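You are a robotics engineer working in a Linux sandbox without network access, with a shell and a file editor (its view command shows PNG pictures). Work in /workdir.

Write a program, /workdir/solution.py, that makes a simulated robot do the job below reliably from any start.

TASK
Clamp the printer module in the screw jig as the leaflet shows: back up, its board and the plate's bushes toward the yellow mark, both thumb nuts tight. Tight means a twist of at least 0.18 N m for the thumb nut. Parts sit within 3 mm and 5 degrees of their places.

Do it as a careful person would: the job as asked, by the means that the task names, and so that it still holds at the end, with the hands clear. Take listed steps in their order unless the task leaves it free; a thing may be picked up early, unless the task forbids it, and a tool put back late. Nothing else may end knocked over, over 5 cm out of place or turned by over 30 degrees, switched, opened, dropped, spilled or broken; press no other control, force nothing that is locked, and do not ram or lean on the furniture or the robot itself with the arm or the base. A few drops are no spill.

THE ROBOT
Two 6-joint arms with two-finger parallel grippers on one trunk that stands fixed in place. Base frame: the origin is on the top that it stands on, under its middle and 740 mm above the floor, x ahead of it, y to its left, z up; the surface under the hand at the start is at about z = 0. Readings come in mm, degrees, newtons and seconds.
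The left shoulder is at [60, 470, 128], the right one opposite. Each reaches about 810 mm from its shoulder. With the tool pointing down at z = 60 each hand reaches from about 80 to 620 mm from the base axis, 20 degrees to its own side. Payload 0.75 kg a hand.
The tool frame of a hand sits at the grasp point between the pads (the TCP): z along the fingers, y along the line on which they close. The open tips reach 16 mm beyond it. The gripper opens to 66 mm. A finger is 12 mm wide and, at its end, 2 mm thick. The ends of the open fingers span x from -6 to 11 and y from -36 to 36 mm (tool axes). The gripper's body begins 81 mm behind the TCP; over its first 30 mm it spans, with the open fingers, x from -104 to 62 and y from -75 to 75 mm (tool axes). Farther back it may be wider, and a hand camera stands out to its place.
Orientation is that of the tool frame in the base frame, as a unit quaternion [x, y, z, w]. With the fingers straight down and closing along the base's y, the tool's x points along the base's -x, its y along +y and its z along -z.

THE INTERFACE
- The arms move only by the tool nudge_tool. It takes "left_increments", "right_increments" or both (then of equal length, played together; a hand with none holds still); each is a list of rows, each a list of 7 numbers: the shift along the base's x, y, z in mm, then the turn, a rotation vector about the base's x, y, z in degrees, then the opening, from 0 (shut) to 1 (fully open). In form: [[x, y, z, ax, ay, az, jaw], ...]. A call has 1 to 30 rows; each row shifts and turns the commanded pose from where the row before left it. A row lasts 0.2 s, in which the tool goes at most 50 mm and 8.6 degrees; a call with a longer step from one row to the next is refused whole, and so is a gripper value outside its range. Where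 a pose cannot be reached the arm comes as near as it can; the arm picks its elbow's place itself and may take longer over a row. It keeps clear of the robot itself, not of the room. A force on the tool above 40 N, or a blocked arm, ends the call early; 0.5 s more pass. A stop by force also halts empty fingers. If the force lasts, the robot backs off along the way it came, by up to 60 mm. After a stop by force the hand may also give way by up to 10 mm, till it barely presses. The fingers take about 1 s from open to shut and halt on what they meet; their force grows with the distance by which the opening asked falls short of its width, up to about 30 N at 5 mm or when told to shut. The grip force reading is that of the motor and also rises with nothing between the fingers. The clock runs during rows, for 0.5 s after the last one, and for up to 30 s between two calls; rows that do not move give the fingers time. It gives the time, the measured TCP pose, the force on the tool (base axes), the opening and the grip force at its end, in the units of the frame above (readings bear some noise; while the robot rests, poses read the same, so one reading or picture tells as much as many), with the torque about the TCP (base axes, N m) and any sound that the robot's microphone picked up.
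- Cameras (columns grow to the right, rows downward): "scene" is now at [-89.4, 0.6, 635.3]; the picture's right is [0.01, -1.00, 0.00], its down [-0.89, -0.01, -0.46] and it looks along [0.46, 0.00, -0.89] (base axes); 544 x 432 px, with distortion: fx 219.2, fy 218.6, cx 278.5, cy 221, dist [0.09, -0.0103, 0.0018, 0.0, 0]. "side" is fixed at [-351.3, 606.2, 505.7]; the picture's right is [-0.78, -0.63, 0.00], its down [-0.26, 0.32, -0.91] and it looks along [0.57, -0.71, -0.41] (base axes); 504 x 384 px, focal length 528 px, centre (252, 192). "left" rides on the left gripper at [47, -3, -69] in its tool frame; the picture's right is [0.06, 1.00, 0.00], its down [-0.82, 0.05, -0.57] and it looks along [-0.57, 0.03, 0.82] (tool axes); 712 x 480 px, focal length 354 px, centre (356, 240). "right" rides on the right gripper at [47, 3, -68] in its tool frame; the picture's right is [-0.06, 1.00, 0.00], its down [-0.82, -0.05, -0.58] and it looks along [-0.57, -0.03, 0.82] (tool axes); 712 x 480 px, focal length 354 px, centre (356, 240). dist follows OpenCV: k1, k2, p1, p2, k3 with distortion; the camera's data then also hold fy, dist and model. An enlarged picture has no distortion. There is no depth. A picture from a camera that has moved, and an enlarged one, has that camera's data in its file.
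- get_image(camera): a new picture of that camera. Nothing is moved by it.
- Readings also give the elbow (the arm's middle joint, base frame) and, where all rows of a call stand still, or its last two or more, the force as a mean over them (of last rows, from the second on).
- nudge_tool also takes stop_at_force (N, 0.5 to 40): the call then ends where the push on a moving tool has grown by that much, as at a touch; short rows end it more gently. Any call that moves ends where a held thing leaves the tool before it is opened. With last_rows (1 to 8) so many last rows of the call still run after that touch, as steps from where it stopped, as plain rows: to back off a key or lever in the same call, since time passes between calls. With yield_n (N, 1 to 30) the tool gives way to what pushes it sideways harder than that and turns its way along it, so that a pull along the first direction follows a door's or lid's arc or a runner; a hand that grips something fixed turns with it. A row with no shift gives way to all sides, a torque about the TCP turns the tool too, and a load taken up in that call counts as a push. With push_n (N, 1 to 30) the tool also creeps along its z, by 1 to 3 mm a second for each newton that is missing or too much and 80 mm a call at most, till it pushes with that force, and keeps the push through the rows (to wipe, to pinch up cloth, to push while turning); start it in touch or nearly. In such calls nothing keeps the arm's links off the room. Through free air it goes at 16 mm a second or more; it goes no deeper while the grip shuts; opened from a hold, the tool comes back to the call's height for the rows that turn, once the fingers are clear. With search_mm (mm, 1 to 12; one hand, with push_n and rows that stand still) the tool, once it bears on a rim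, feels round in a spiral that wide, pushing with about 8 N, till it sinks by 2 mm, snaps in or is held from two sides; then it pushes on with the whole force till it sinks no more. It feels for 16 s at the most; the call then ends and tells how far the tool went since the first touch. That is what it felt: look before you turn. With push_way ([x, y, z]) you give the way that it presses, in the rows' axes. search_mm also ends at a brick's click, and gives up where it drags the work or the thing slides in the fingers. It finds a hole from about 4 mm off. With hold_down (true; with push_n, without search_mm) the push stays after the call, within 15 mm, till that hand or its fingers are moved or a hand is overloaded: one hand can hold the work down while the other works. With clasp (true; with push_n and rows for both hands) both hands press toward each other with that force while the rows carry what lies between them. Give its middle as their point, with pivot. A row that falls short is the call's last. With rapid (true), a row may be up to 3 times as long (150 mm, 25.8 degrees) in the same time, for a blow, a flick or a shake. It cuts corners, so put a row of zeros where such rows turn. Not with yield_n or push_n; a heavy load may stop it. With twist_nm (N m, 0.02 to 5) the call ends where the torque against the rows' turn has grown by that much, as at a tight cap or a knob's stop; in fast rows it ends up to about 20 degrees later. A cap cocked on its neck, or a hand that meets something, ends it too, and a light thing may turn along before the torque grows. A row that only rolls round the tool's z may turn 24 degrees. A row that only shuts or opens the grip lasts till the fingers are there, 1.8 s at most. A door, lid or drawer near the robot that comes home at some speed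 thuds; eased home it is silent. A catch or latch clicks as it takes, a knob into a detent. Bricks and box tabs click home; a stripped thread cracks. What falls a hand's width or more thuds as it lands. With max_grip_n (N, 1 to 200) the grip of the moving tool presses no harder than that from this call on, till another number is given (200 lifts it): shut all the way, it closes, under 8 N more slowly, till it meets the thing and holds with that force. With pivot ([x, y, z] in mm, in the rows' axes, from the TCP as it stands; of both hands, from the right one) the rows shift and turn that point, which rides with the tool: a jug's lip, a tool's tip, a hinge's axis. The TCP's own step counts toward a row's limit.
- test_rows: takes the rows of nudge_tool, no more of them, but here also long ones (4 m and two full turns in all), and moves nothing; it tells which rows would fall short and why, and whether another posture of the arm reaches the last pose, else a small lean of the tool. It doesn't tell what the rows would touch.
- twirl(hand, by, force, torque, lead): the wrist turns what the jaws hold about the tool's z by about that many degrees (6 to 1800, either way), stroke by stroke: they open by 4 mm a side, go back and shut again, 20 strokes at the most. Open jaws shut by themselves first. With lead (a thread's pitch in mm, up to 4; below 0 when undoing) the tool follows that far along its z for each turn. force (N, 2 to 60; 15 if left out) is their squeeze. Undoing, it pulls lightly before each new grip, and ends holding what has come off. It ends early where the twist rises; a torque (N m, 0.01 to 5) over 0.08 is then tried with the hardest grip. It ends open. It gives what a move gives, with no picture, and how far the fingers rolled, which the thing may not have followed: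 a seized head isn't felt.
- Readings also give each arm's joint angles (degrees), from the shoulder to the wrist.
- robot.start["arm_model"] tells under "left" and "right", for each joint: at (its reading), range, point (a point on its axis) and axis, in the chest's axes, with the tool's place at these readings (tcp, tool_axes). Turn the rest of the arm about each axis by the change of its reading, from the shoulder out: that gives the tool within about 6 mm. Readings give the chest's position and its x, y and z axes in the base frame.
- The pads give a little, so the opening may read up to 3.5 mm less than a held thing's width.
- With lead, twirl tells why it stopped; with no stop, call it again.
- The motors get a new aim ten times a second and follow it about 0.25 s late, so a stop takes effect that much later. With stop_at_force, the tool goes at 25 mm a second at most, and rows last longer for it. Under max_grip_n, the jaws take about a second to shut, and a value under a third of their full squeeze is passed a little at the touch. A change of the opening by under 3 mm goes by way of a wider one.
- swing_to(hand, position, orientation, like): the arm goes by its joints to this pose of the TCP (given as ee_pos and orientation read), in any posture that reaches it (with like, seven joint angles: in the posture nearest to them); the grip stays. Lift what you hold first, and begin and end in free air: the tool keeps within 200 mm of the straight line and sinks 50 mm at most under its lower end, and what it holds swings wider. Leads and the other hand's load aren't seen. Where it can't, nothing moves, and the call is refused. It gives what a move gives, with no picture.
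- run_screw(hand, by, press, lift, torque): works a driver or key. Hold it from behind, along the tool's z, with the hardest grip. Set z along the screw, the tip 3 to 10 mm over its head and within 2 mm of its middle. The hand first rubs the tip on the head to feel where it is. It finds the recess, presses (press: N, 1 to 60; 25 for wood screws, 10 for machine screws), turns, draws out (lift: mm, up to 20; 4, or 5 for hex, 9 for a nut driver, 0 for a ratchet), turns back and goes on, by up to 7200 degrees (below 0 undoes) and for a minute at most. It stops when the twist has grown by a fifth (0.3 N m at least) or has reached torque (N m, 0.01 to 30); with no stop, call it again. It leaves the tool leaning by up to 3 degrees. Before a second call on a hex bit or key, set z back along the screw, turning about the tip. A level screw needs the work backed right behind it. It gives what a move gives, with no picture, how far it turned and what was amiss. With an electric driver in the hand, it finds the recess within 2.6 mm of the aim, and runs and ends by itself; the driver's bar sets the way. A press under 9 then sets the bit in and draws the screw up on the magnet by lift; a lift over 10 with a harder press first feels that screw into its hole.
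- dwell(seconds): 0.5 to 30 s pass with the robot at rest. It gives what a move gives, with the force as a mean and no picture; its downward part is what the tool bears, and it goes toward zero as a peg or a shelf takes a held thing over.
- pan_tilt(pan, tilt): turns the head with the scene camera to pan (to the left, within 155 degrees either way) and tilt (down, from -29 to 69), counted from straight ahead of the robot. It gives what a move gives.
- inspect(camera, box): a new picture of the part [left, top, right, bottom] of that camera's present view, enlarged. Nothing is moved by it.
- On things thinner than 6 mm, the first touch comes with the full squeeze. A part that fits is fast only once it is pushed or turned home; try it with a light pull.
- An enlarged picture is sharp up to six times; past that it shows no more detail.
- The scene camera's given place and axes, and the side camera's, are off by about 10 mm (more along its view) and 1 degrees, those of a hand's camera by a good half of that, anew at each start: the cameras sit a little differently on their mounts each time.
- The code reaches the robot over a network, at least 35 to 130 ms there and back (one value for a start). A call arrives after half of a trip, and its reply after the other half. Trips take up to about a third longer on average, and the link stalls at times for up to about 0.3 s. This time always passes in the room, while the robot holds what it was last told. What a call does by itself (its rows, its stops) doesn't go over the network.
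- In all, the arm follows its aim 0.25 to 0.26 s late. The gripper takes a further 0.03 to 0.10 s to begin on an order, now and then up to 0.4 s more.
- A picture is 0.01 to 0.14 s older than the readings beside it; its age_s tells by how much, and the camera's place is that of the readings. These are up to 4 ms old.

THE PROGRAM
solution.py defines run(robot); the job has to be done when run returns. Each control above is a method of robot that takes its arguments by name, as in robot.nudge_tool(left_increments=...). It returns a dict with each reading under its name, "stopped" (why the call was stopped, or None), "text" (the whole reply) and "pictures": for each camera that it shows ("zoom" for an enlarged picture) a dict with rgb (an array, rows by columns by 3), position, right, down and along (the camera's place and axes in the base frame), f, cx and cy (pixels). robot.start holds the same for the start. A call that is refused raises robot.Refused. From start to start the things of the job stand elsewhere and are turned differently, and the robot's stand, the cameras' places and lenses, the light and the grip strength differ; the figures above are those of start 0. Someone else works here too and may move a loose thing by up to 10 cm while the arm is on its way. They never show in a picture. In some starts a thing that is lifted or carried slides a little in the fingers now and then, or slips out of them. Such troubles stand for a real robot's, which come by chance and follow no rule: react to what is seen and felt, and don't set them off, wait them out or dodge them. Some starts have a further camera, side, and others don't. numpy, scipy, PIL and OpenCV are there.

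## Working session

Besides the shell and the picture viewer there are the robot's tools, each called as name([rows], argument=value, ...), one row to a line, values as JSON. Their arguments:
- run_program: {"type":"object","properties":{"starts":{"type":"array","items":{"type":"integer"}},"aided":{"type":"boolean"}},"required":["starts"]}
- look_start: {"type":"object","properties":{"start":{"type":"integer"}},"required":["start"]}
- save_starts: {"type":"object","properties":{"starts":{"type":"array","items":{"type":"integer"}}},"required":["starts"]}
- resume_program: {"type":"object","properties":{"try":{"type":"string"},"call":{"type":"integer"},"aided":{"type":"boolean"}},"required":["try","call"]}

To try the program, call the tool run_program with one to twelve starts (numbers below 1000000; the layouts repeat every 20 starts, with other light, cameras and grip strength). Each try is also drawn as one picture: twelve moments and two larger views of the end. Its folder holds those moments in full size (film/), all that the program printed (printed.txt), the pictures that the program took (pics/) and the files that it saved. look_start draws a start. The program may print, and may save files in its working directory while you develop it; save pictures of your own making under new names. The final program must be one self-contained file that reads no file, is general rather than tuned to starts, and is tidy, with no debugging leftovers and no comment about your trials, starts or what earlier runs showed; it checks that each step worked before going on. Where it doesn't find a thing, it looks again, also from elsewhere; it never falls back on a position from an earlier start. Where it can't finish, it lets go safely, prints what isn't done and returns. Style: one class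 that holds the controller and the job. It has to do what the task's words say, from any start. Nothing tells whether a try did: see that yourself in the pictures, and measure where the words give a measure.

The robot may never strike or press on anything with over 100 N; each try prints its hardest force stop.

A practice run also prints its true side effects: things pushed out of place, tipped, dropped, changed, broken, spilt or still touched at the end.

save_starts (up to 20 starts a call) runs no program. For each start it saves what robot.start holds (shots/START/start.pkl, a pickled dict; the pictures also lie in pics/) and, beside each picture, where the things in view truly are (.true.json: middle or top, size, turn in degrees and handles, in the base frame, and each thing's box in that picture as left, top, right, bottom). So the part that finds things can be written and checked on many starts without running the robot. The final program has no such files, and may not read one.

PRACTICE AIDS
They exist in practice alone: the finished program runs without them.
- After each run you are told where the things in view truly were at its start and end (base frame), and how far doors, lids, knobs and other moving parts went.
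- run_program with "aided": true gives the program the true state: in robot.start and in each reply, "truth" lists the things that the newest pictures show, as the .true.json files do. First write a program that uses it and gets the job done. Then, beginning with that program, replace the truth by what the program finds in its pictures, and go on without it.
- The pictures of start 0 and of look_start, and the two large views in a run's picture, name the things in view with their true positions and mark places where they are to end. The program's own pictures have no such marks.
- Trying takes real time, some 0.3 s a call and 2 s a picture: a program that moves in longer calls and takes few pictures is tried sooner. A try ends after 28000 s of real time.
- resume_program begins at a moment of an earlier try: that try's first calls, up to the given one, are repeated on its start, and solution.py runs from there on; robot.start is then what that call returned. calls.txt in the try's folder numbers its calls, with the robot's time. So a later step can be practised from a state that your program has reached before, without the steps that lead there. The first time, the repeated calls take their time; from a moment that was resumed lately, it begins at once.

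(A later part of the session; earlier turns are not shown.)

```bash
cd /workdir; sed -n 280,615p src/c_job.py
```

```text
            arm.calibrated |= self.sight(self.picture(hand), hand)

    # ------------------------------------------------------------ moving

    def reading(self, hand):
        at = pose(self.reply[hand + "_ee_pos"])
        at[:3, :3] = Rotation.from_quat(self.reply[hand + "_orientation"]).as_matrix()
        return at

    def call(self, control, **arguments):
        """Works a control and takes in the readings; the farther an arm has gone, the less its errors are known."""
        self.reply = getattr(self.robot, control)(**arguments)
        for hand, arm in self.arms.items():
            moved = twist(inv(chain(arm, arm.angles)[0]) @ self.reading(hand))
            drift = 0.2 ** 2 * np.linalg.norm(moved[:3]) / 100 + 0.1 ** 2 * np.linalg.norm(moved[3:])
            self.loosen(hand, np.eye(6) * np.radians(1) ** 2 * drift)
            read = np.radians(self.reply[hand + "_joint angles"])[JOINTS]
            angles = solve(arm, self.reading(hand), read)
            arm.angles, arm.width = read if angles is None else angles, self.reply[hand + "_grip_width"]
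        return self.reply

    def posture(self, hand, target, slack=0):
        """The joint readings with which the tool truly is at the target, or None if that is out of easy reach.

        With slack the elbow may be so many degrees straighter, and so many mm farther out."""
        arm = self.arms[hand]
        angles = solve(arm, target, arm.rest)
        if angles is None or abs(joint(arm, angles, 2)[1]) > arm.room + slack:
            return None
        angles = angles - arm.offsets
        within = np.all(np.abs(angles - arm.limits.mean(1)) < np.ptp(arm.limits, axis=1) / 2 - np.radians(5))
        return angles if within and angles[2] > np.radians(27 - slack) and abs(angles[3]) < 1.3 else None

    def lags(self, hand, angles):
        """How far each joint's aim is off it after it has turned down, and after it has turned up."""
        arm, lags = self.arms[hand], LAGS.copy()
        lags[0, 1] -= SHOULDER_LAG * np.hypot(*(joint(arm, angles, 4) - arm.points[1])[:2])
        return np.radians(lags) + arm.habit

    def nudge(self, hand, rows, aim, **options):
        """Plays rows that lead the arm's aim to these joint angles. Whether nothing stopped them."""
        arm = self.arms[hand]
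        for first in range(0, len(rows), 30):
            part = [[*row, arm.opening / 66] for row in rows[first:first + 30]]
            reply = self.call("nudge_tool", **{hand + "_increments": part}, **options)
            arm.aim_known &= not reply["stopped"] and "out of reach" not in reply["text"]
            if reply["stopped"]:
                arm.aim = arm.angles
                return False
        arm.aim = aim
        return True

    def drive(self, hand, aims):
        """Leads the arm's aim through these joint angles, a row each or as many as it takes."""
        arm, rows = self.arms[hand], []
        poses = [chain(arm, angles)[0] for angles in [arm.aim] + aims]
        for a, b in zip(poses, poses[1:]):
            row = np.r_[b[:3, 3] - a[:3, 3], np.degrees(a[:3, :3] @ twist(inv(a) @ b)[3:])]
            parts = int(max(np.linalg.norm(row[:3]) / 48, np.linalg.norm(row[3:]) / 8.4)) + 1
            rows += [row / parts] * parts
        if not self.nudge(hand, rows, aims[-1]):
            raise RuntimeError(f"the {hand} arm was stopped")

    def follow(self, hand, path, free=True):
        """Leads the joints along a path, each aimed ahead by its lag; moves in free air refine the lags."""
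        arm, aims, each = self.arms[hand], [], np.arange(6)
        last, lag, way, run = arm.angles, arm.aim - arm.angles, np.zeros(6, int), np.zeros(6)
        for angles in path:
            moves, up = np.abs(angles - last) > np.radians(0.06), (angles > last).astype(int)
            run = np.where(moves, run * (up == way) + np.abs(angles - last), run)
            way, last = np.where(moves, up, way), np.where(moves, angles, last)
            lag = np.where(run > 0, self.lags(hand, angles)[way, each], lag)
            aims.append(angles + lag)
        self.drive(hand, aims + aims[-1:])
        if free and arm.aim_known:
            short = np.clip(path[-1] - arm.angles, -0.006, 0.006)
            arm.habit[way, each] += 0.4 * short * np.minimum(1, run / np.radians(0.5))

    def step(self, hand, target, speed=35, free=True):
        """One move toward a true pose, straight where the mast and the elbow allow. Gives what is left to go."""
        arm, want = self.arms[hand], self.posture(hand, target, 11)
        if want is None:
            raise RuntimeError(f"the {hand} hand cannot reach where it has to go")
        if not arm.aim_known and self.where(hand)[2, 3] > TRAVEL - 12:
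            self.renew_aim(hand)
        start, miss, path = arm.angles, want - arm.angles, []
        ends = [chain(arm, angles)[0][:3, 3] for angles in (start, want)]
        length, radii = np.linalg.norm(ends[1] - ends[0]), [np.hypot(*end[:2]) for end in ends]
        rows = int(1.5 * max(length / speed, np.degrees(np.abs(miss).max()) / 7)) + 2
        for share in (1 - np.cos(np.linspace(0, np.pi, rows + 1)[1:])) / 2:
            plain = start + share * miss
            at = chain(arm, plain)[0]
            at[:3, 3] = ends[0] + share * (ends[1] - ends[0])
            room = np.interp(share, (0, 1), radii) + 0.3 * max(0, length - 100) * np.sin(np.pi * share)
            at[:2, 3] *= max(1, min(room, MAST_ROOM) / np.hypot(*at[:2, 3]))
            straight = solve(arm, at, plain)
            blends = () if straight is None else np.linspace(straight, plain, 11)
            path.append(next((angles for angles in blends if abs(joint(arm, angles, 2)[1]) < arm.room + 5), plain))
        self.follow(hand, path, free)
        return self.left_to(hand, target)

    def left_to(self, hand, target):
        """The shift and the turn, in the base's axes, from the finger tips to where the target puts them."""
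        at = self.where(hand)
        return np.r_[apply(target, TIP) - apply(at, TIP), np.degrees(at[:3, :3] @ twist(inv(at) @ target)[3:])]

    def go(self, hand, target, within=1.0, tries=4, speed=35):
        """Moves straight to a true pose, again and again until the hand is within so many mm, or a little above."""
        for n in range(tries + 1):
            left = self.left_to(hand, target)
            miss = np.linalg.norm(left * (1, 1, 0.4 if left[2] < 0 else 1, 0.6, 0.6, 0.8))
            if miss < within or n == tries:
                break
            self.step(hand, target, speed)
        if miss > within + 5 and tries > 1:
            self.arms[hand].aim_known = False
            raise RuntimeError(f"the {hand} hand does not get where it has to go")

    def rise(self, hand):
        """Draws the hand straight up, slowly at first, to a height that clears everything."""
        for up, speed in ((20, 8), (TRAVEL, 35)):
            at = self.where(hand)
            if at[2, 3] < TRAVEL - 5:
                self.step(hand, self.feasible(hand, raised(at, min(up, TRAVEL - at[2, 3]))), speed)

    def travel(self, hand, target, within=3.0):
        """Goes to a true pose by way of a height that clears the things on the table, and renews its aim there."""
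        if np.linalg.norm(self.left_to(hand, target)[[0, 1, 3, 4, 5]]) > 25:
            self.rise(hand)
            self.arms[hand].aim_known = False
            if target[2, 3] < TRAVEL - 5:
                self.go(hand, self.feasible(hand, raised(target, TRAVEL - target[2, 3])), 6, 2)
        self.go(hand, target, within)

    def park(self, hand):
        if np.linalg.norm(self.left_to(hand, PARK[hand])[:3]) > 60:
            self.travel(hand, PARK[hand], 10)

    def renew_aim(self, hand):
        """Swings the arm to where it is, which makes its aim known."""
        arm = self.arms[hand]
        aim = arm.angles + self.lags(hand, arm.angles).mean(0)
        at = chain(arm, aim)[0]
        with suppress(self.robot.Refused):
            self.call("swing_to", hand=hand, position=at[:3, 3].tolist(), like=self.reply[hand + "_joint angles"],
                      orientation=Rotation.from_matrix(at[:3, :3]).as_quat().tolist())
            arm.aim_known, arm.habit = not self.reply["stopped"], arm.habit - arm.habit.mean(0) / 2
            arm.aim = aim if arm.aim_known else arm.angles
            if not arm.aim_known:
                raise RuntimeError(f"the {hand} arm was stopped")

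    def feasible(self, hand, target):
        """The target, leaning toward the shoulder or away from it as far as is needed to reach it."""
        toward = self.arms[hand].points[1] - target[:3, 3]
        axis = np.cross((0, 0, 1), toward) / np.hypot(*toward[:2])
        for lean in np.radians(sorted(range(-24, 41, 4), key=abs)):
            at = pose(target[:3, 3]) @ pose(turn=axis * lean) @ pose(-target[:3, 3]) @ target
            if self.posture(hand, at) is not None:
                return at
        return target

    def grip(self, hand, opening):
        arm = self.arms[hand]
        arm.opening = float(np.clip(opening, 0, 66))
        self.drive(hand, [arm.aim] * 2)

    def jog(self, hand, turn):
        """Turns single joints a little while friction holds the others; one that has stuck is pulled on harder."""
        arm = self.arms[hand]
        (down, up), lag = self.lags(hand, arm.angles), arm.aim - arm.angles
        lag = np.where(turn > 0, np.maximum(lag, up), np.where(turn < 0, np.minimum(lag, down), (down + up) / 2))
        self.drive(hand, [arm.angles + lag + share * turn for share in (0.3, 0.7, 1, 1)])

    def wound(self, hand):
        """How far the hand's aim is rolled about its z, in degrees."""
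        return self.arms[hand].sense * np.degrees(self.arms[hand].aim[5])

    def roll(self, hand, to, pace, **options):
        """Rolls the hand about its z, by so many degrees a row, till it is wound so far. Whether it got there."""
        arm, by = self.arms[hand], to - self.wound(hand)
        rows = int(abs(by) / pace) + 1
        row = np.r_[0, 0, 0, chain(arm, arm.aim)[0][:3, 2] * by / rows]
        return self.nudge(hand, [row] * rows, np.r_[arm.aim[:5], arm.sense * np.radians(to)], **options)

    def ease(self, hand):
        """Takes the strain off the joints, which their friction then holds where they are."""
        arm = self.arms[hand]
        self.drive(hand, [arm.angles + self.lags(hand, arm.angles).mean(0)] * 2)

    # ------------------------------------------------------------ planning

    def clearance(self, target, opening, without):
        """How far the hand at this pose stays from everything but this thing."""
        points, gaps = apply(target, hand_points(opening)), []
        for name in ("jig", "leaflet") + LOOSE:
            if name in self.within and name != without:
                model, at = self.model(name), self.where(name)
                gaps += [gap_to(model, apply(inv(at), points)), gap_to(HAND, apply(inv(target) @ at, model.corners))]
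        return min(gaps + [gap_to(ROBOT, points), points[:, 2].min() + 3])

    def strain(self, hand, target, opening, without):
        """A cost for working at this pose: it grows with a straight elbow or wrist, a wound-up hand and things near."""
        key = hand, opening, without, tuple(target.round(3).flat)
        if key not in self.strains:
            gap = self.clearance(target, opening, without)
            low = self.posture(hand, target) if gap > -6 else None
            high = None if low is None else self.posture(hand, target @ pose((0, 0, -28)), 7)
            barred = high is None or low[4] < np.radians(22) or gap_to(
                ROBOT, np.linspace(joint(self.arms[hand], high, 2), joint(self.arms[hand], high, 4), 10)) < 60
            self.strains[key] = np.inf if barred else (
                (max(0, 55 - np.degrees(min(low[2], high[2]))) + max(0, 40 - np.degrees(low[4]))) / 10
                + (low[5] / 2.4) ** 4 + max(0, 8 - gap) ** 2 / 20)
        return self.strains[key]

    def plan(self, name, at, frame, places, options):
        """The cheapest move that takes a thing from this pose to one of the places in the frame."""
        kind, base, best = kind_of(name), self.where(frame), SimpleNamespace(cost=np.inf)
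        for hand in HANDS:
            for grasp, cost in options:
                cost += sum(move.hand == hand and move.grasp is grasp for move in self.failed)
                if cost < best.cost:
                    cost += self.strain(hand, at @ grasp, kind.opening, name)
                for place in places:
                    if cost >= best.cost:
                        break
                    total = cost + self.strain(hand, base @ place @ grasp, kind.width + 6, name) * (1.5 if frame else 1)
                    if total < best.cost:
                        best = SimpleNamespace(cost=total, hand=hand, name=name, grasp=grasp, frame=frame, place=place)
        return best

    def spots(self, name, count=3, apart=50):
        """Poses for a thing on free mat, where both hands reach best."""
        mat = cv2.medianBlur(self.masks["mat"].astype(np.uint8), 5)
        free = cv2.distanceTransform(mat, cv2.DIST_L2, 5) * GRID > np.hypot(*kind_of(name).size) / 2 + 18
        reach = np.max([np.linalg.norm(TABLE - arm.points[1, :2], axis=2) for arm in self.arms.values()], 0)
        reach[~free | (np.linalg.norm(TABLE, axis=2) < 125)] = np.inf
        found = []
        while len(found) < count and np.isfinite(reach.min()):
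            found.append(TABLE[np.unravel_index(reach.argmin(), reach.shape)])
            reach[np.linalg.norm(TABLE - found[-1], axis=2) < apart] = np.inf
        return [level(*spot, 0, turn) for spot in found for turn in range(0, 360, 45)]

    def righting(self, name):
        """The move that puts a toppled nut down anew, tipped back as far as a hand can lean, or else in more room."""
        at, spots, moves = self.where(name), self.spots(name, 6, 100), []
        tilt = np.degrees(np.arccos(np.clip(at[2, 2], -1, 1)))
        on_rim, tipped = lying(pitched(90)), lying(pitched(90 - TIPPING))
        onward = [self.plan(name, spot @ on_rim, None, [spot @ tipped], tippers(90)).cost for spot in spots]
        spots = [spot for spot, cost in zip(spots, onward) if cost <= min(onward) + RELAY]
        for spin in [level(0, 0, 0, turn) for turn in range(0, 360, 15)]:
            x_rise, y_rise = (at @ spin)[2, :2]
            if x_rise < 0.1 and abs(y_rise) < 0.14:
                for after, delay in ((max(0, tilt - TIPPING), 0), (tilt, 2 * RELAY)):
                    places = [spot @ lying(pitched(after) @ inv(spin)) for spot in spots]
                    options = [(spin @ grasp, cost + delay) for grasp, cost in tippers(tilt)]
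                    moves.append(self.plan(name, at, None, places, options))
        move = min(moves, key=lambda move: move.cost)
        if move.cost > 6 * RELAY:
            raise RuntimeError(f"no hand can turn the {name} upright")
        return move

    def next_move(self):
        """The move that brings the next part to the jig, or first to where a hand can take it there."""
        left = [name for name in LOOSE if name not in self.done]
        kind, self.strains = kind_of(left[0]), {}
        if left[0] in NUTS:
            studs = [[stud @ level(0, 0, 0, turn) for turn in range(0, 360, 30)] for stud in kind.places
                     if all(stud[0, 3] != place[0, 3] for place in self.done.values())]
            choices = [list(zip(order, studs)) for order in (left, left[::-1])[:len(left)]]
        else:
            choices = [[(left[0], kind.places)]]
        for name in ["jig"] + [name for name, _ in choices[0]]:
            if name not in self.within:
                raise RuntimeError(f"the {name} is not to be seen")
        plans = [[(self.plan(name, self.where(name), "jig", places, kind.grasps), name, places)
                  for name, places in choice] for choice in choices]
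        direct, name, places = min(min(plans, key=lambda plan: sum(min(move.cost, 2 * RELAY) for move, _, _ in plan)),
                                   key=lambda entry: (not self.on_jig(entry[1]), entry[0].cost))
        if direct.cost < RELAY:
            return direct
        self.look_round()
        if name in NUTS and self.toppled(name):
            return self.righting(name)
        spots = self.spots(name)
        onward = [self.plan(name, spot, "jig", places, kind.grasps).cost for spot in spots]
        spots = [spot for spot, cost in zip(spots, onward) if cost < min(min(onward) + 1, direct.cost - RELAY / 2)]
        relay = self.plan(name, self.where(name), None, spots, kind.grasps + kind.lifts)
        if min(relay.cost, direct.cost) > 4 * RELAY:
            raise RuntimeError(f"no hand can take the {name} to the jig")
        return relay if relay.cost + RELAY / 2 < direct.cost else direct

    # ------------------------------------------------------------ handling

    def above(self, move, height, back=0.0):
        """The tool's pose on its way to a grasp, so far from it and so far to the camera's side."""
        aside = kind_of(move.name).slant * min(height, 26)
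        return self.where(move.name) @ pose((0, aside, 0)) @ move.grasp @ pose((back, 0, -height))

    def look_over(self, move):
        """Brings the open hand down toward a thing, looking at it on the way."""
        hand, name = move.hand, move.name
        self.park(HANDS[hand == "left"])
        self.arms[hand].opening, self.move = kind_of(name).opening, move
        for height, back in ((130, 35), (65, 20), (30, 0)):
            target = self.feasible(hand, self.above(move, height, back))
            (self.go if height < 100 else self.travel)(hand, target, 1.5 + height / 25)
            view = self.picture(hand)
            if self.on_jig(name):
                self.sight(view, "jig")
            if not self.follow_up(view, name):
                raise RuntimeError(f"the {name} is not where it was")

    def pick(self, move):
        """Takes the thing that the hand is over, and lifts it a little."""
        hand, name = move.hand, move.name
        self.go(hand, self.above(move, 25), 1.4, 3, 15)
        target = self.above(move, 0)
        for allowed in (6, 3.5, 3.5):
            left = self.step(hand, target, 8, free=False)
            if left[2] < -allowed:
                raise RuntimeError(f"the fingers do not get round the {name}")
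            if np.linalg.norm(left[:3] * (1, 1, 0.5)) < 1.5:
                break
        self.ease(hand)
        move.origin = self.where(name)
        self.hang(name, hand, spread(1.2, 1.5))
        self.grip(hand, 0)
        self.go(hand, raised(self.where(hand), 25), 3, 1, 12)
        self.check_hold(move, self.picture(hand))

    def holds(self, move):
        """Whether the fingers have shut on something as wide as the thing."""
        arm = self.arms[move.hand]
        return arm.opening == 0 and abs(arm.width - kind_of(move.name).width) < 7

    def check_hold(self, move, view):
```

```bash
cd /workdir; cat src/b_things.py; cat src/z_dev.py
```

```text
# ---------------------------------------------------------------- the things (z up from the foot, y toward the mark)

SIDES = (-1, 1)
STUD = 58.0
BED, POST_TOP, PLATE_TOP, STUD_TOP, HANDLE_TOP = 12.0, 49.5, 55.5, 62.0, 71.5

JIG = shape(
    box("steel", (-89.4, 89.4), (-59.45, 59.45), (11.3, 11.5)),
    box("yellow", (-65.1, 65.1), (44.4, 57.5), (12.7, 12.8)),
    box("mixed", (-65.1, 65.1), (57.5, 60), (11, 12.8)),
    *[("grey", [(80 * s + 4.5 * np.sin(a), 50 * r + 4.5 * np.cos(a), z) for a in np.arange(6) * np.pi / 3
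                for z in (BED, 14.3)], ()) for s in SIDES for r in SIDES],
    *[disc("grey", STUD * s, 0, 6.05, (BED, 44)) for s in SIDES],
    *[disc("mixed", STUD * s, 0, radius, zs, sides=12) for s in SIDES
      for radius, zs in ((6.05, (44, POST_TOP)), (3, (POST_TOP, STUD_TOP)))])

NEST = shape(
    box("brown", (-70, 70), (-34.85, 34.85), (0, 4.5), holes=[(STUD * s, 0, 6.9) for s in SIDES]),
    *[box("brown", (37.5 * s, 49.8 * s), (-34.85, 34.85), (4.5, 20.3), 1.7) for s in SIDES],
    *[box("brown", (24 * s, 39.5 * s), (31.2 * r, 34.85 * r), (4.5, 20.3), 1.5) for s in SIDES for r in SIDES])

CHEEK = [(-20, 2), (-27.7, 7.3), (-27.9, 15.9), (-21.7, 27.1), (-13, 32), (10.9, 32), (12.8, 25), (14, 2)]
MODULE = shape(
    bar("black", (-31, 31), arc(-5.9, 10.5, 21.7, range(40, 191, 10))),
    *[bar("black", (31 * s, 32.9 * s), CHEEK) for s in SIDES],
    box("black", (-28.4, 31.1), (12, 29.1), (4, 22.6)),
    box("black", (-35.9, -31.2), (16.1, 25.9), (9, 19.1)),
    box("steel", (-28.8, 28.8), (13.7, 15.7), (23.3, 23.8)),
    box("steel", (30.6, 34.3), (16.5, 27.3), (20.7, 23.4)),
    *[disc("yellow", 21 * s, 22.5, 2.2, (22.7, 22.8), sides=16) for s in SIDES],
    bar("yellow", (-35.8, -35.5), arc(-4, 15.1, 10, range(0, 360, 20))),
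    box("white", (8, 13.9), (19.6, 26), (22.8, 25.3)),
    box("white", (-13.4, -10), (20, 22.2), (23.6, 23.9)),
    box("white", (14.1, 19.9), (31, 34), (26.5, 30.9)),
    bar("brown", (-8.2, 2.1), [(28.5, 14), (33.1, 23.8), (34.4, 30.1)]),
    *[box("mixed", *sizes) for sizes in (
        ((-35.4, 35.5), (-20, 29), (0, 8.5)), ((-33, 33), (-27.5, -18), (0, 6)), ((-35, 35.5), (-20, 11), (8, 19)),
        ((-30.5, 30.5), (9.5, 13), (22, 26)), ((-31.2, -28.4), (12, 28.2), (4, 22.3)),
        ((31.1, 36), (16, 27), (8, 18)), ((11, 17), (28.5, 33), (19, 27)))])

PLATE = shape(
    box("red", (-70, 70), (-16, 31), (0, 6.1), holes=[(STUD * s, 0, 3.5) for s in SIDES]),
    box("black", (-15.6, 15.6), (-6.6, 6.6), (7.1, 22), 1.2),
    box("mixed", (-15.6, 15.6), (-6.6, 6.6), (6.1, 7.1)),
    *[disc("steel", 21 * s, 22.55, 5, (9.9, 10)) for s in SIDES],
    *[disc("mixed", 21 * s, 22.55, 4.9, (6.1, 9.9), sides=12) for s in SIDES])

KNOB = disc("brass", 0, 0, 13.9, (5.5, 16), 0.3, sides=32), disc("bore", 0, 0, 3.3, (16, 16.1))
NUT = shape(*KNOB, disc("brass", 0, 0, 7, (0.1, 5.5)), disc("bore", 0, 0, 3.3, (0, 0.1)))
UPRIGHT_NUT = shape(*KNOB, disc("mixed", 0, 0, 7, (0, 5.5), sides=12))      # its boss is in the knob's shade

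LEAFLET = shape(("white", [(x, y, z) for x, z in ((-10, 0), (115, 270), (190, 0)) for y in (-220, 220)], ()))
ROBOT = shape(("black", [(x - 0.15 * z, y, z) for x, y, z in disc("black", 0, 0, 48, (0, 600), sides=12)[1]], ()),
              *[disc("black", 60, 470 * s, 105, (0, 130), sides=12) for s in SIDES])

HAND = shape(box("black", (-25, 25), (-60, 60), (-81, -40)), box("black", (20, 62), (-20, 20), (-81, -55)),
             box("black", (-30, 30), (-75, 75), (-240, -81)), box("black", (-104, 62), (-40, 40), (-240, -81)))

DOWN = pitched(180)
TIP = np.array([3.4, 0, 16])


def fingers(width):
    """The fingers in the tool's frame at this opening."""
    wedge = ([(x, y, 16) for x in (-1.5, 8.4) for y in (-0.1, 1.67)]
             + [(x, y, -30) for x in (-18.2, 17.4) for y in (4.55, 22.4)])
    root = [(x, y, -24) for x in (-17, 17) for y in (3, 21)] + [(x, y, -55) for x in (-28, 30) for y in (6, 34)]
    return shape(*[(colour, [(x, s * (width / 2 + y), z) for x, y, z in corners], ())
                   for s in SIDES for colour, corners in (("black", wedge), ("mixed", root))])


def hand_points(width):
    """Points on the outside of the hand, in the tool's frame, at this opening."""
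    tips = [(TIP[0] + x * (5 + 0.28 * up) - 0.08 * up, s * (width / 2 + y), 16 - up) for up in range(0, 71, 7)
            for x in (-1, 0, 1) for y in (0.1 * up, 1.7 + 0.45 * up) for s in SIDES]
    body = [(x, y, z) for x in (-104, -60, -20, 20, 62) for y in (-75, -35, 0, 35, 75) for z in (-81, -135)
            if abs(y) < 40 or abs(x) < 30]
    return np.array(tips + body + [(60, 0, -55), (0, 0, -240)])


def gap_to(model, points):
    """About how far the nearest of these points, in a shape's frame, is from it."""
    hulls = map(np.vstack, zip(model.planes, model.bounds))
    return min((planes[:, :3] @ points.T + planes[:, 3:]).max(0).min() for planes in hulls)


def vagueness(view, at, others):
    """How vaguely, in mm, a view would place the studs of a jig that is at this pose behind other shapes."""
    slope = slopes(view, outline(view, JIG, at, others, step=12), at) / 3
    doubt = np.linalg.inv(slope.T @ slope + np.linalg.inv(spread((5, 5, 3), (0.7, 0.7, 2))))
    return np.sqrt(doubt[0, 0] + doubt[1, 1] + doubt[5, 5] * STUD ** 2)


def grasps(tips, turns, leans, cost=0.0):
    """Poses of the tool on a thing, each with its cost: tips at a point, turned, leaning about the closing line."""
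    return [(level(*tip, turn) @ DOWN @ pitched(lean) @ pose(-TIP), cost + abs(lean) / 10)
            for tip in tips for turn in turns for lean in leans]


def in_line(first, second):
    """Whether nuts at these poses in a camera's frame would show as one."""
    a, b = apply(first, (0, 0, 10)), apply(second, (0, 0, 10))
    return np.linalg.norm(np.cross(a, b)) < 14 * np.linalg.norm(a)


def lying(attitude):
    """The pose of a nut that touches the table in this attitude."""
    return raised(attitude, -apply(attitude, NUT.corners)[:, 2].min())


def tippers(tilt):
    """Grasps across the knob of a nut that is pitched by so many degrees, upright or leaning the same way."""
    return [(pose((0, 0, 10.7)) @ pitched(lean - tilt) @ DOWN @ level(0, 0, depth, turn) @ pose(-TIP), cost)
            for lean in (0, 20, 37, 44) for depth, shallow in ((5, 0), (1.5, 0.5))
            for turn, cost in ((0, shallow), (180, shallow + 1))]


UPRIGHT = [level(0, 0, 0, yaw) for yaw in range(0, 360, 10)]
ON_RIM = [turn @ pitched(90) for turn in UPRIGHT]
TIPPED = [[turn @ pitched(tilt) for turn in UPRIGHT[::2]] for tilt in (5, 35, 60, 90, 120, 150, 175)]
TUMBLED = [level(0, 0, 0, yaw) @ pose(turn=np.radians(tilt) * np.array([np.cos(a), np.sin(a), 0]))
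           for tilt in (0, 15, 35, 60, 90, 135, 180) for a in np.arange(8 if tilt % 180 else 1) * np.pi / 4
           for yaw in range(0, 360, 15)]

# colour and size: its patch in a picture from above; width and opening: of the fingers on it and on the way to it;
# grasps: for putting it in place; lifts: further ones, for only moving it; slant: of the fingers' way down to it;
# places: in the jig; entry: how far above its place it first may touch.
KINDS = {
    "jig": SimpleNamespace(model=JIG, colour="white", size=(180, 120)),
    "nest": SimpleNamespace(
        model=NEST, colour="brown", size=(140, 70), width=11.5, opening=32, slant=0,
        lifts=grasps([(43.7 * s, 0, 9) for s in SIDES], (90, -90), (0, 15, -15, 28, -28)),
        grasps=[grasp for s in SIDES for r in SIDES for lean in (0, 6, 12)
                for grasp in grasps([(43.7 * s, (18.2 - lean / 3) * r, 10)], [90 * r], [lean])],
        places=[level(0, 0, BED), level(0, 0, BED, 180)], entry=POST_TOP - BED),
    "module": SimpleNamespace(
        model=MODULE, colour="black", size=(64, 64), width=58, opening=66, slant=0.17, lifts=[],
        grasps=grasps([(0, 2.3, 9)], (0, 180), (0, 10, -10, 20, -20, 28, -28)),
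        places=[level(0, 0, BED + 4.5)], entry=16),
    "plate": SimpleNamespace(
        model=PLATE, colour="red", size=(140, 47), width=30.5, opening=52, slant=0, lifts=[],
        grasps=[grasp for turn, cost in ((90, 0), (-90, 1.5))
                for grasp in grasps([(0, 0, 10)], [turn], (0, 10, -10, 20, -20), cost)],
        places=[level(0, 0, POST_TOP)], entry=STUD_TOP - POST_TOP),
    "nut": SimpleNamespace(
        model=NUT, colour="brass", size=(26, 26), width=27, opening=48, slant=0,
        lifts=grasps([(0, 0, 6)], range(0, 360, 30), (15, -15, 28, -28)),
        grasps=[(level(0, 0, 20, turn) @ DOWN, 0) for turn in range(0, 360, 30)],
        places=[level(STUD * s, 0, PLATE_TOP) for s in SIDES], entry=STUD_TOP - PLATE_TOP),
}


# ---------------------------------------------------------------- the arm's joints

JOINTS = [0, 1, 3, 4, 5, 6]


def chain(arm, angles):
    """The tool's pose at these joint angles, and how it moves in its own frame with each joint."""
    at, slope = np.eye(4), np.zeros((6, 6))
    for j, (point, axis) in enumerate(zip(arm.points, arm.axes)):
        slope[:3, j], slope[3:, j] = at[:3, :3] @ point + at[:3, 3], at[:3, :3] @ axis
        turn = pose(turn=axis * (angles[j] - arm.rest[j]))
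        turn[:3, 3] = point - turn[:3, :3] @ point
        at = at @ turn
    at = at @ arm.tool
    slope[:3] = np.cross(slope[3:].T, at[:3, 3] - slope[:3].T).T
    return at, np.r_[at[:3, :3].T @ slope[:3], at[:3, :3].T @ slope[3:]]


def joint(arm, angles, n):
    """Where one of the arm's joints is at these angles."""
    return apply(chain(arm, np.r_[angles[:n], arm.rest[n:]])[0] @ inv(arm.tool), arm.points[n])


def solve(arm, target, angles):
    """Joint angles near these that bring the tool to the target, or None if there are none."""
    for _ in range(25):
        at, slope = chain(arm, angles)
        miss = twist(inv(at) @ target)
        if np.abs(miss).max() < 1e-5:
            return (angles + np.pi) % (2 * np.pi) - np.pi
        step = np.linalg.lstsq(slope, miss, rcond=None)[0]
        angles = angles + step / max(1, np.abs(step[:5]).max() / 0.4)
        angles[2] = max(angles[2], 0.25)
    return None


def raised(at, up, across=(0, 0)):
    """A pose after a shift along the base's axes."""
    return pose((*across, up)) @ at


# ================================================================ development only
import pickle, time, traceback
np.set_printoptions(precision=2, suppress=True, linewidth=200)
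DEG = np.array([1, 1, 1, 57.3, 57.3, 57.3])


NOTES = DEV = None
import builtins


def print(*a, **k):
    if a and a[0] == "Setback:":
        DEV.note("TROUBLE", *a[1:])
    else:
        builtins.print(*a, **k)


_stud_top = stud_top


def stud_top(view, at, middle):
    s = _stud_top(view, at, middle)
    DEV.note("  stud", s.good, np.linalg.lstsq(s.info[:2, :2], s.pull[:2], rcond=None)[0])
    return s


class Dev(Job):
    def __init__(self, robot):
        global NOTES, DEV
        NOTES, DEV = open("notes.txt", "w"), self
        self.log, self.fits, self.npic, self.ncall, self.truth = [], [], 0, 0, robot.start.get("truth")
        super().__init__(robot)

    def note(self, *a):
        print("[%d|%.0f]" % (self.ncall, self.reply["t"]), *[round(float(x), 2) if isinstance(x, (float, np.floating)) else x for x in a], file=NOTES, flush=True)

    def call(self, control, **k):
        self.ncall += 1
        r = super().call(control, **k)
        self.log.append(dict(n=self.ncall, name=control, k=k, r={a: b for a, b in r.items() if a != "pictures"}))
        if r["stopped"]:
            self.note("STOPPED", r["stopped"])
        extra = [l for l in r["text"].split("\n") if not l.startswith(("left_", "right_", "left joints", "right joints", "chest", "head", "t:", "stop"))]
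        if extra:
            self.note(control, extra)
        return r

    def picture(self, camera, part=None):
        self.ncall += 1
        get = self.robot.get_image if part is None else self.robot.inspect
        def spy(**k):
            r = get(**k)
            self.truth = r.get("truth", self.truth)
            return r
        robot, self.robot = self.robot, SimpleNamespace(get_image=spy, inspect=spy)
        try:
            v = super().picture(camera, part)
        finally:
            self.robot = robot
        v.truth = self.truth
        v.n = self.ncall
        cv2.imwrite("v%03d.jpg" % v.n, v.rgb[..., ::-1].round().astype(np.uint8), [1, 97])
        return v

    def examine(self, view, name, slack=0):
        guess, doubt = self.expect(view.camera, name)[:2]
        s = super().examine(view, name, slack)
        self.fits.append(dict(n=view.n, name=name, camera=view.camera, f=view.f, centre=view.centre, given=view.given, guess=guess, doubt=doubt, seen=s,
                              frames={o: self.where(o, view.camera) for o in list(self.within) + list(HANDS) + [None]}, parent=dict(self.parent),
                              widths={h: a.width for h, a in self.arms.items()}))
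        self.fits[-1]["truth"] = view.truth
        if view.camera != "scene camera" or name in self.done or name == "jig" and "nest" in self.done:
            self.note("  see" + "+" * (np.ndim(slack) > 0), name, view.camera[0], "sup", s.support, "n", s.count, "sur", s.surprise, twist(inv(guess) @ s.at) * DEG, "" if s.good else "BAD")
        return s

    def find(self, name, last):
        t, k = time.time(), len(self.fits)
        ok = super().find(name, last)
        sups = sorted([(round(float(f["seen"].support), 2), f["n"]) for f in self.fits[k:]], reverse=True)
        at = self.where(name) if ok else np.eye(4)
        self.note("FIND", name, ok, at[:3, 3], "tilt %.0f" % np.degrees(np.arccos(min(1, at[2, 2]))), len(sups), sups[:3], "%.1fs" % (time.time() - t), "true", self.true(name.split()[0].replace("nest", "nest")) if name != "module" else [x for x in self.true("module")])
        return ok

    def step(self, hand, target, speed=35, free=True):
        before = self.left_to(hand, target)
        left = super().step(hand, target, speed, free)
        if VERBOSE:
            a = self.arms[hand]
            self.note("    step", hand[0], "%.1f" % np.linalg.norm(before[:3]), "left", left, "lag", np.degrees(a.aim - a.angles), "F", self.reply[hand + "_contact_force"])
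        return left

    def nudge(self, hand, rows, aim, **k):
        a = self.arms[hand]; q0, aim0 = a.angles, a.aim
        ok = super().nudge(hand, rows, aim, **k)
        self.log[-1].update(hand=hand, q0=q0, aim0=aim0, q=a.angles, aim=a.aim, habit=a.habit.copy(), opts=k)
        return ok

    def off(self, move):
        return twist(inv(move.place) @ self.where(move.name, move.frame)) * DEG

    def jog(self, hand, turn):
        super().jog(hand, turn)
        arm = self.arms[hand]
        strain = (arm.aim - arm.angles - self.lags(hand, arm.angles)[1])[1]
        self.note("    dip " if turn[1] else "    trim", np.degrees(turn[[1, 3, 4, 5]]), "->", self.off(self.move), np.degrees(strain), self.reply[hand + "_contact_force"])

    def slide_in(self, move):
        ok = super().slide_in(move)
        self.note("  slid in" if ok else "blocked", self.off(move))
        return ok

    def catch_thread(self, move):
        ok = super().catch_thread(move)
        self.note("  caught" if ok else "blocked", self.off(move))
        return ok

    def twisting(self, hand):
        t = super().twisting(hand)
        self.note("  twist", t, self.height(self.move))
        return t

    def accept(self, name):
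        ok = super().accept(name)
        if self.tries[name] and name not in NUTS:
            self.note("placed", name, ok, min([twist(inv(p) @ self.where(name, "jig")) * DEG for p in kind_of(name).places], key=np.linalg.norm))
        return ok

    def true(self, what=""):
        return [(t["name"].split()[-1], t["centre"], t["yaw"], t["tilt"]) for t in self.truth or () if t["name"].split()[-1] in what.split()]

    def look_down(self, move):
        super().look_down(move)
        self.note("  true", self.true(move.name.split()[0]), "est", self.where(move.name)[:3, 3], "off", self.off(move))

    def grip(self, hand, opening):
        super().grip(hand, opening)
        self.note("grip", hand, opening, "->", self.arms[hand].width, self.reply[hand + "_finger_force"])

    def next_move(self):
        t = time.time()
        m = super().next_move()
        self.note("PLAN", m.name, self.where(m.name)[:3, 3], m.hand, "cost", m.cost, "grasp", m.grasp[:3, 3], m.grasp[:3, 0], "to", m.frame, m.place[:3, 3], "%.1fs" % (time.time() - t))
        return m

    def finish(self):
        print("troubles", [l.split("TROUBLE")[1].strip() for l in open("notes.txt") if "TROUBLE" in l])
        for h, a in self.arms.items():
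            self.note(h, "offsets", np.degrees(a.offsets), "mount", twist(inv(a.mount) @ self.within[h + " camera"]) * DEG)
        pickle.dump(dict(log=self.log, fits=self.fits), open("log.pkl", "wb"))


VERBOSE = True


def run(robot):
    job = Dev(robot)
    try:
        job.work()
    except Exception:
        traceback.print_exc()
        print(traceback.format_exc())
    job.finish()
```

```bash
cd /workdir; cat w/jf.py; echo ------; cat w/jn.py; ls runs | sed 's/_start.*//' | sort | uniq -c | tail -12; du -sh runs; df -h . | tail -1
```

```text
import sys,glob,os; os.environ['OMP_NUM_THREADS']=os.environ['OPENBLAS_NUM_THREADS']='1'
sys.path.insert(0,'w'); sys.path.insert(0,'.')
from ov import *
from multiprocessing import Pool
cv2.setNumThreads(1); np.set_printoptions(precision=1,suppress=True,linewidth=200)
DEG=np.array([1,1,1,57.3,57.3,57.3])
def one(d):
    L=pickle.load(open(d+'/log.pkl','rb')); L['dir']=d; out=[]; k=0; last=None
    for f in L['fits']:
        if f['camera']=='scene camera': continue
        held=[o for o,p in f['parent'].items() if p in S.HANDS and o in S.LOOSE]
        if not held: k=0
        if f['name']=='jig' and held:
            k+=1; s=f['seen']; extra=''
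            if k<=2 and not s.good:
                v=view(L,f); r=S.fit(v,S.JIG,f['guess'],f['doubt']*2+S.spread(4,3),others(f))
                extra='%s %d %s k%d sup %.2f n %d sd %s -> %.2f n %d %s'%(d[5:],f['n'],held[0],k,s.support,s.count,np.sqrt(np.diag(f['doubt']))*DEG,r.support,r.count,S.twist(S.inv(f['guess'])@r.at)*DEG)
            out.append((held[0].split()[0],k,s.support,s.count,s.good,extra))
    return out
with Pool(2) as p: R=sum(p.map(one,sorted(d for a in sys.argv[1:] for d in glob.glob('runs/'+a) if os.path.exists(d+'/log.pkl'))),[])
for name in ('nest','module','plate','nut'):
    for k in (1,2,3,4):
        r=[x for x in R if x[0]==name and x[1]==k]
        print(name,k,len(r),'bad',sum(not x[4] for x in r),'sup pct',(100*np.percentile([x[2] for x in r],[0,5,25,50])).round(),'n',np.percentile([x[3] for x in r],[0,5,25,50]))
for x in R:
    if x[5]: print(x[5])
------
import sys,glob,os; os.environ['OMP_NUM_THREADS']=os.environ['OPENBLAS_NUM_THREADS']='1'
sys.path.insert(0,'w'); sys.path.insert(0,'.')
from ov import *
from multiprocessing import Pool
cv2.setNumThreads(1); np.set_printoptions(precision=2,suppress=True,linewidth=200)
DEG=np.array([1,1,1,57.3,57.3,57.3])
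def one(d):
    L=pickle.load(open(d+'/log.pkl','rb')); L['dir']=d; out=[]; k=0
    for f in L['fits']:
        if f['camera']=='scene camera': continue
        held=[o for o,p in f['parent'].items() if p in S.HANDS and o in S.LOOSE]
        if not held: k=0
        if f['name']=='jig' and held:
            k+=1; D=f['doubt']; vague=np.sqrt(D[0,0]+D[1,1]+D[5,5]*58**2); r=None
            if held[0] in ('plate','module') and k<=4:
                g=dict(f); g['name']='nest'; rel=S.inv(f['frames']['jig'])@f['frames']['nest']; A=S.adjoint(S.inv(rel))
                guess=(f['seen'].at if f['seen'].good else f['guess'])@rel
                s=S.fit(view(L,f),S.NEST,guess,A@D@A.T*(0.1 if f['seen'].good else 1)+S.spread(.8,.6),others(g))
                r=(s.support,s.count,*(A.T@S.twist(S.inv(guess)@s.at)*DEG)[[0,1,2,5]]) if s.count else (0,0,0,0,0,0)
            out.append((held[0].split()[0],k,vague,r,d[5:],f['n']))
    return out
with Pool(2) as p: R=sum(p.map(one,sorted(d for a in sys.argv[1:] for d in glob.glob('runs/'+a) if os.path.exists(d+'/log.pkl'))),[])
for name in ('nest','module','plate','nut'):
    for k in (1,2,3,4,5):
        r=[x for x in R if x[0]==name and x[1]==k]
        if not r: continue
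        print(name,k,len(r),'vague',np.percentile([x[2] for x in r],[5,50,90,97,100]))
        if r[0][3]:
            a=np.array([x[3] for x in r]); ok=(a[:,0]>.55)&(a[:,1]>=16)
            print('    nest sup',np.percentile(a[:,0],[0,5,25,50]),'n',np.percentile(a[:,1],[0,5,25,50]),'ok',ok.mean().round(2),'shift mean',a[ok,2:].mean(0),'sd',a[ok,2:].std(0))
print(sorted([(round(x[2],1),x[0],x[4],x[5]) for x in R if x[1]==3],reverse=True)[:10])
     12 018
     12 022
      6 023
      6 024
      6 025
     12 026
     12 027
     12 032
     12 033
     12 034
     12 035
      2 036
8.3G	runs
/dev/vda        252G   11G   71G  14% /
```

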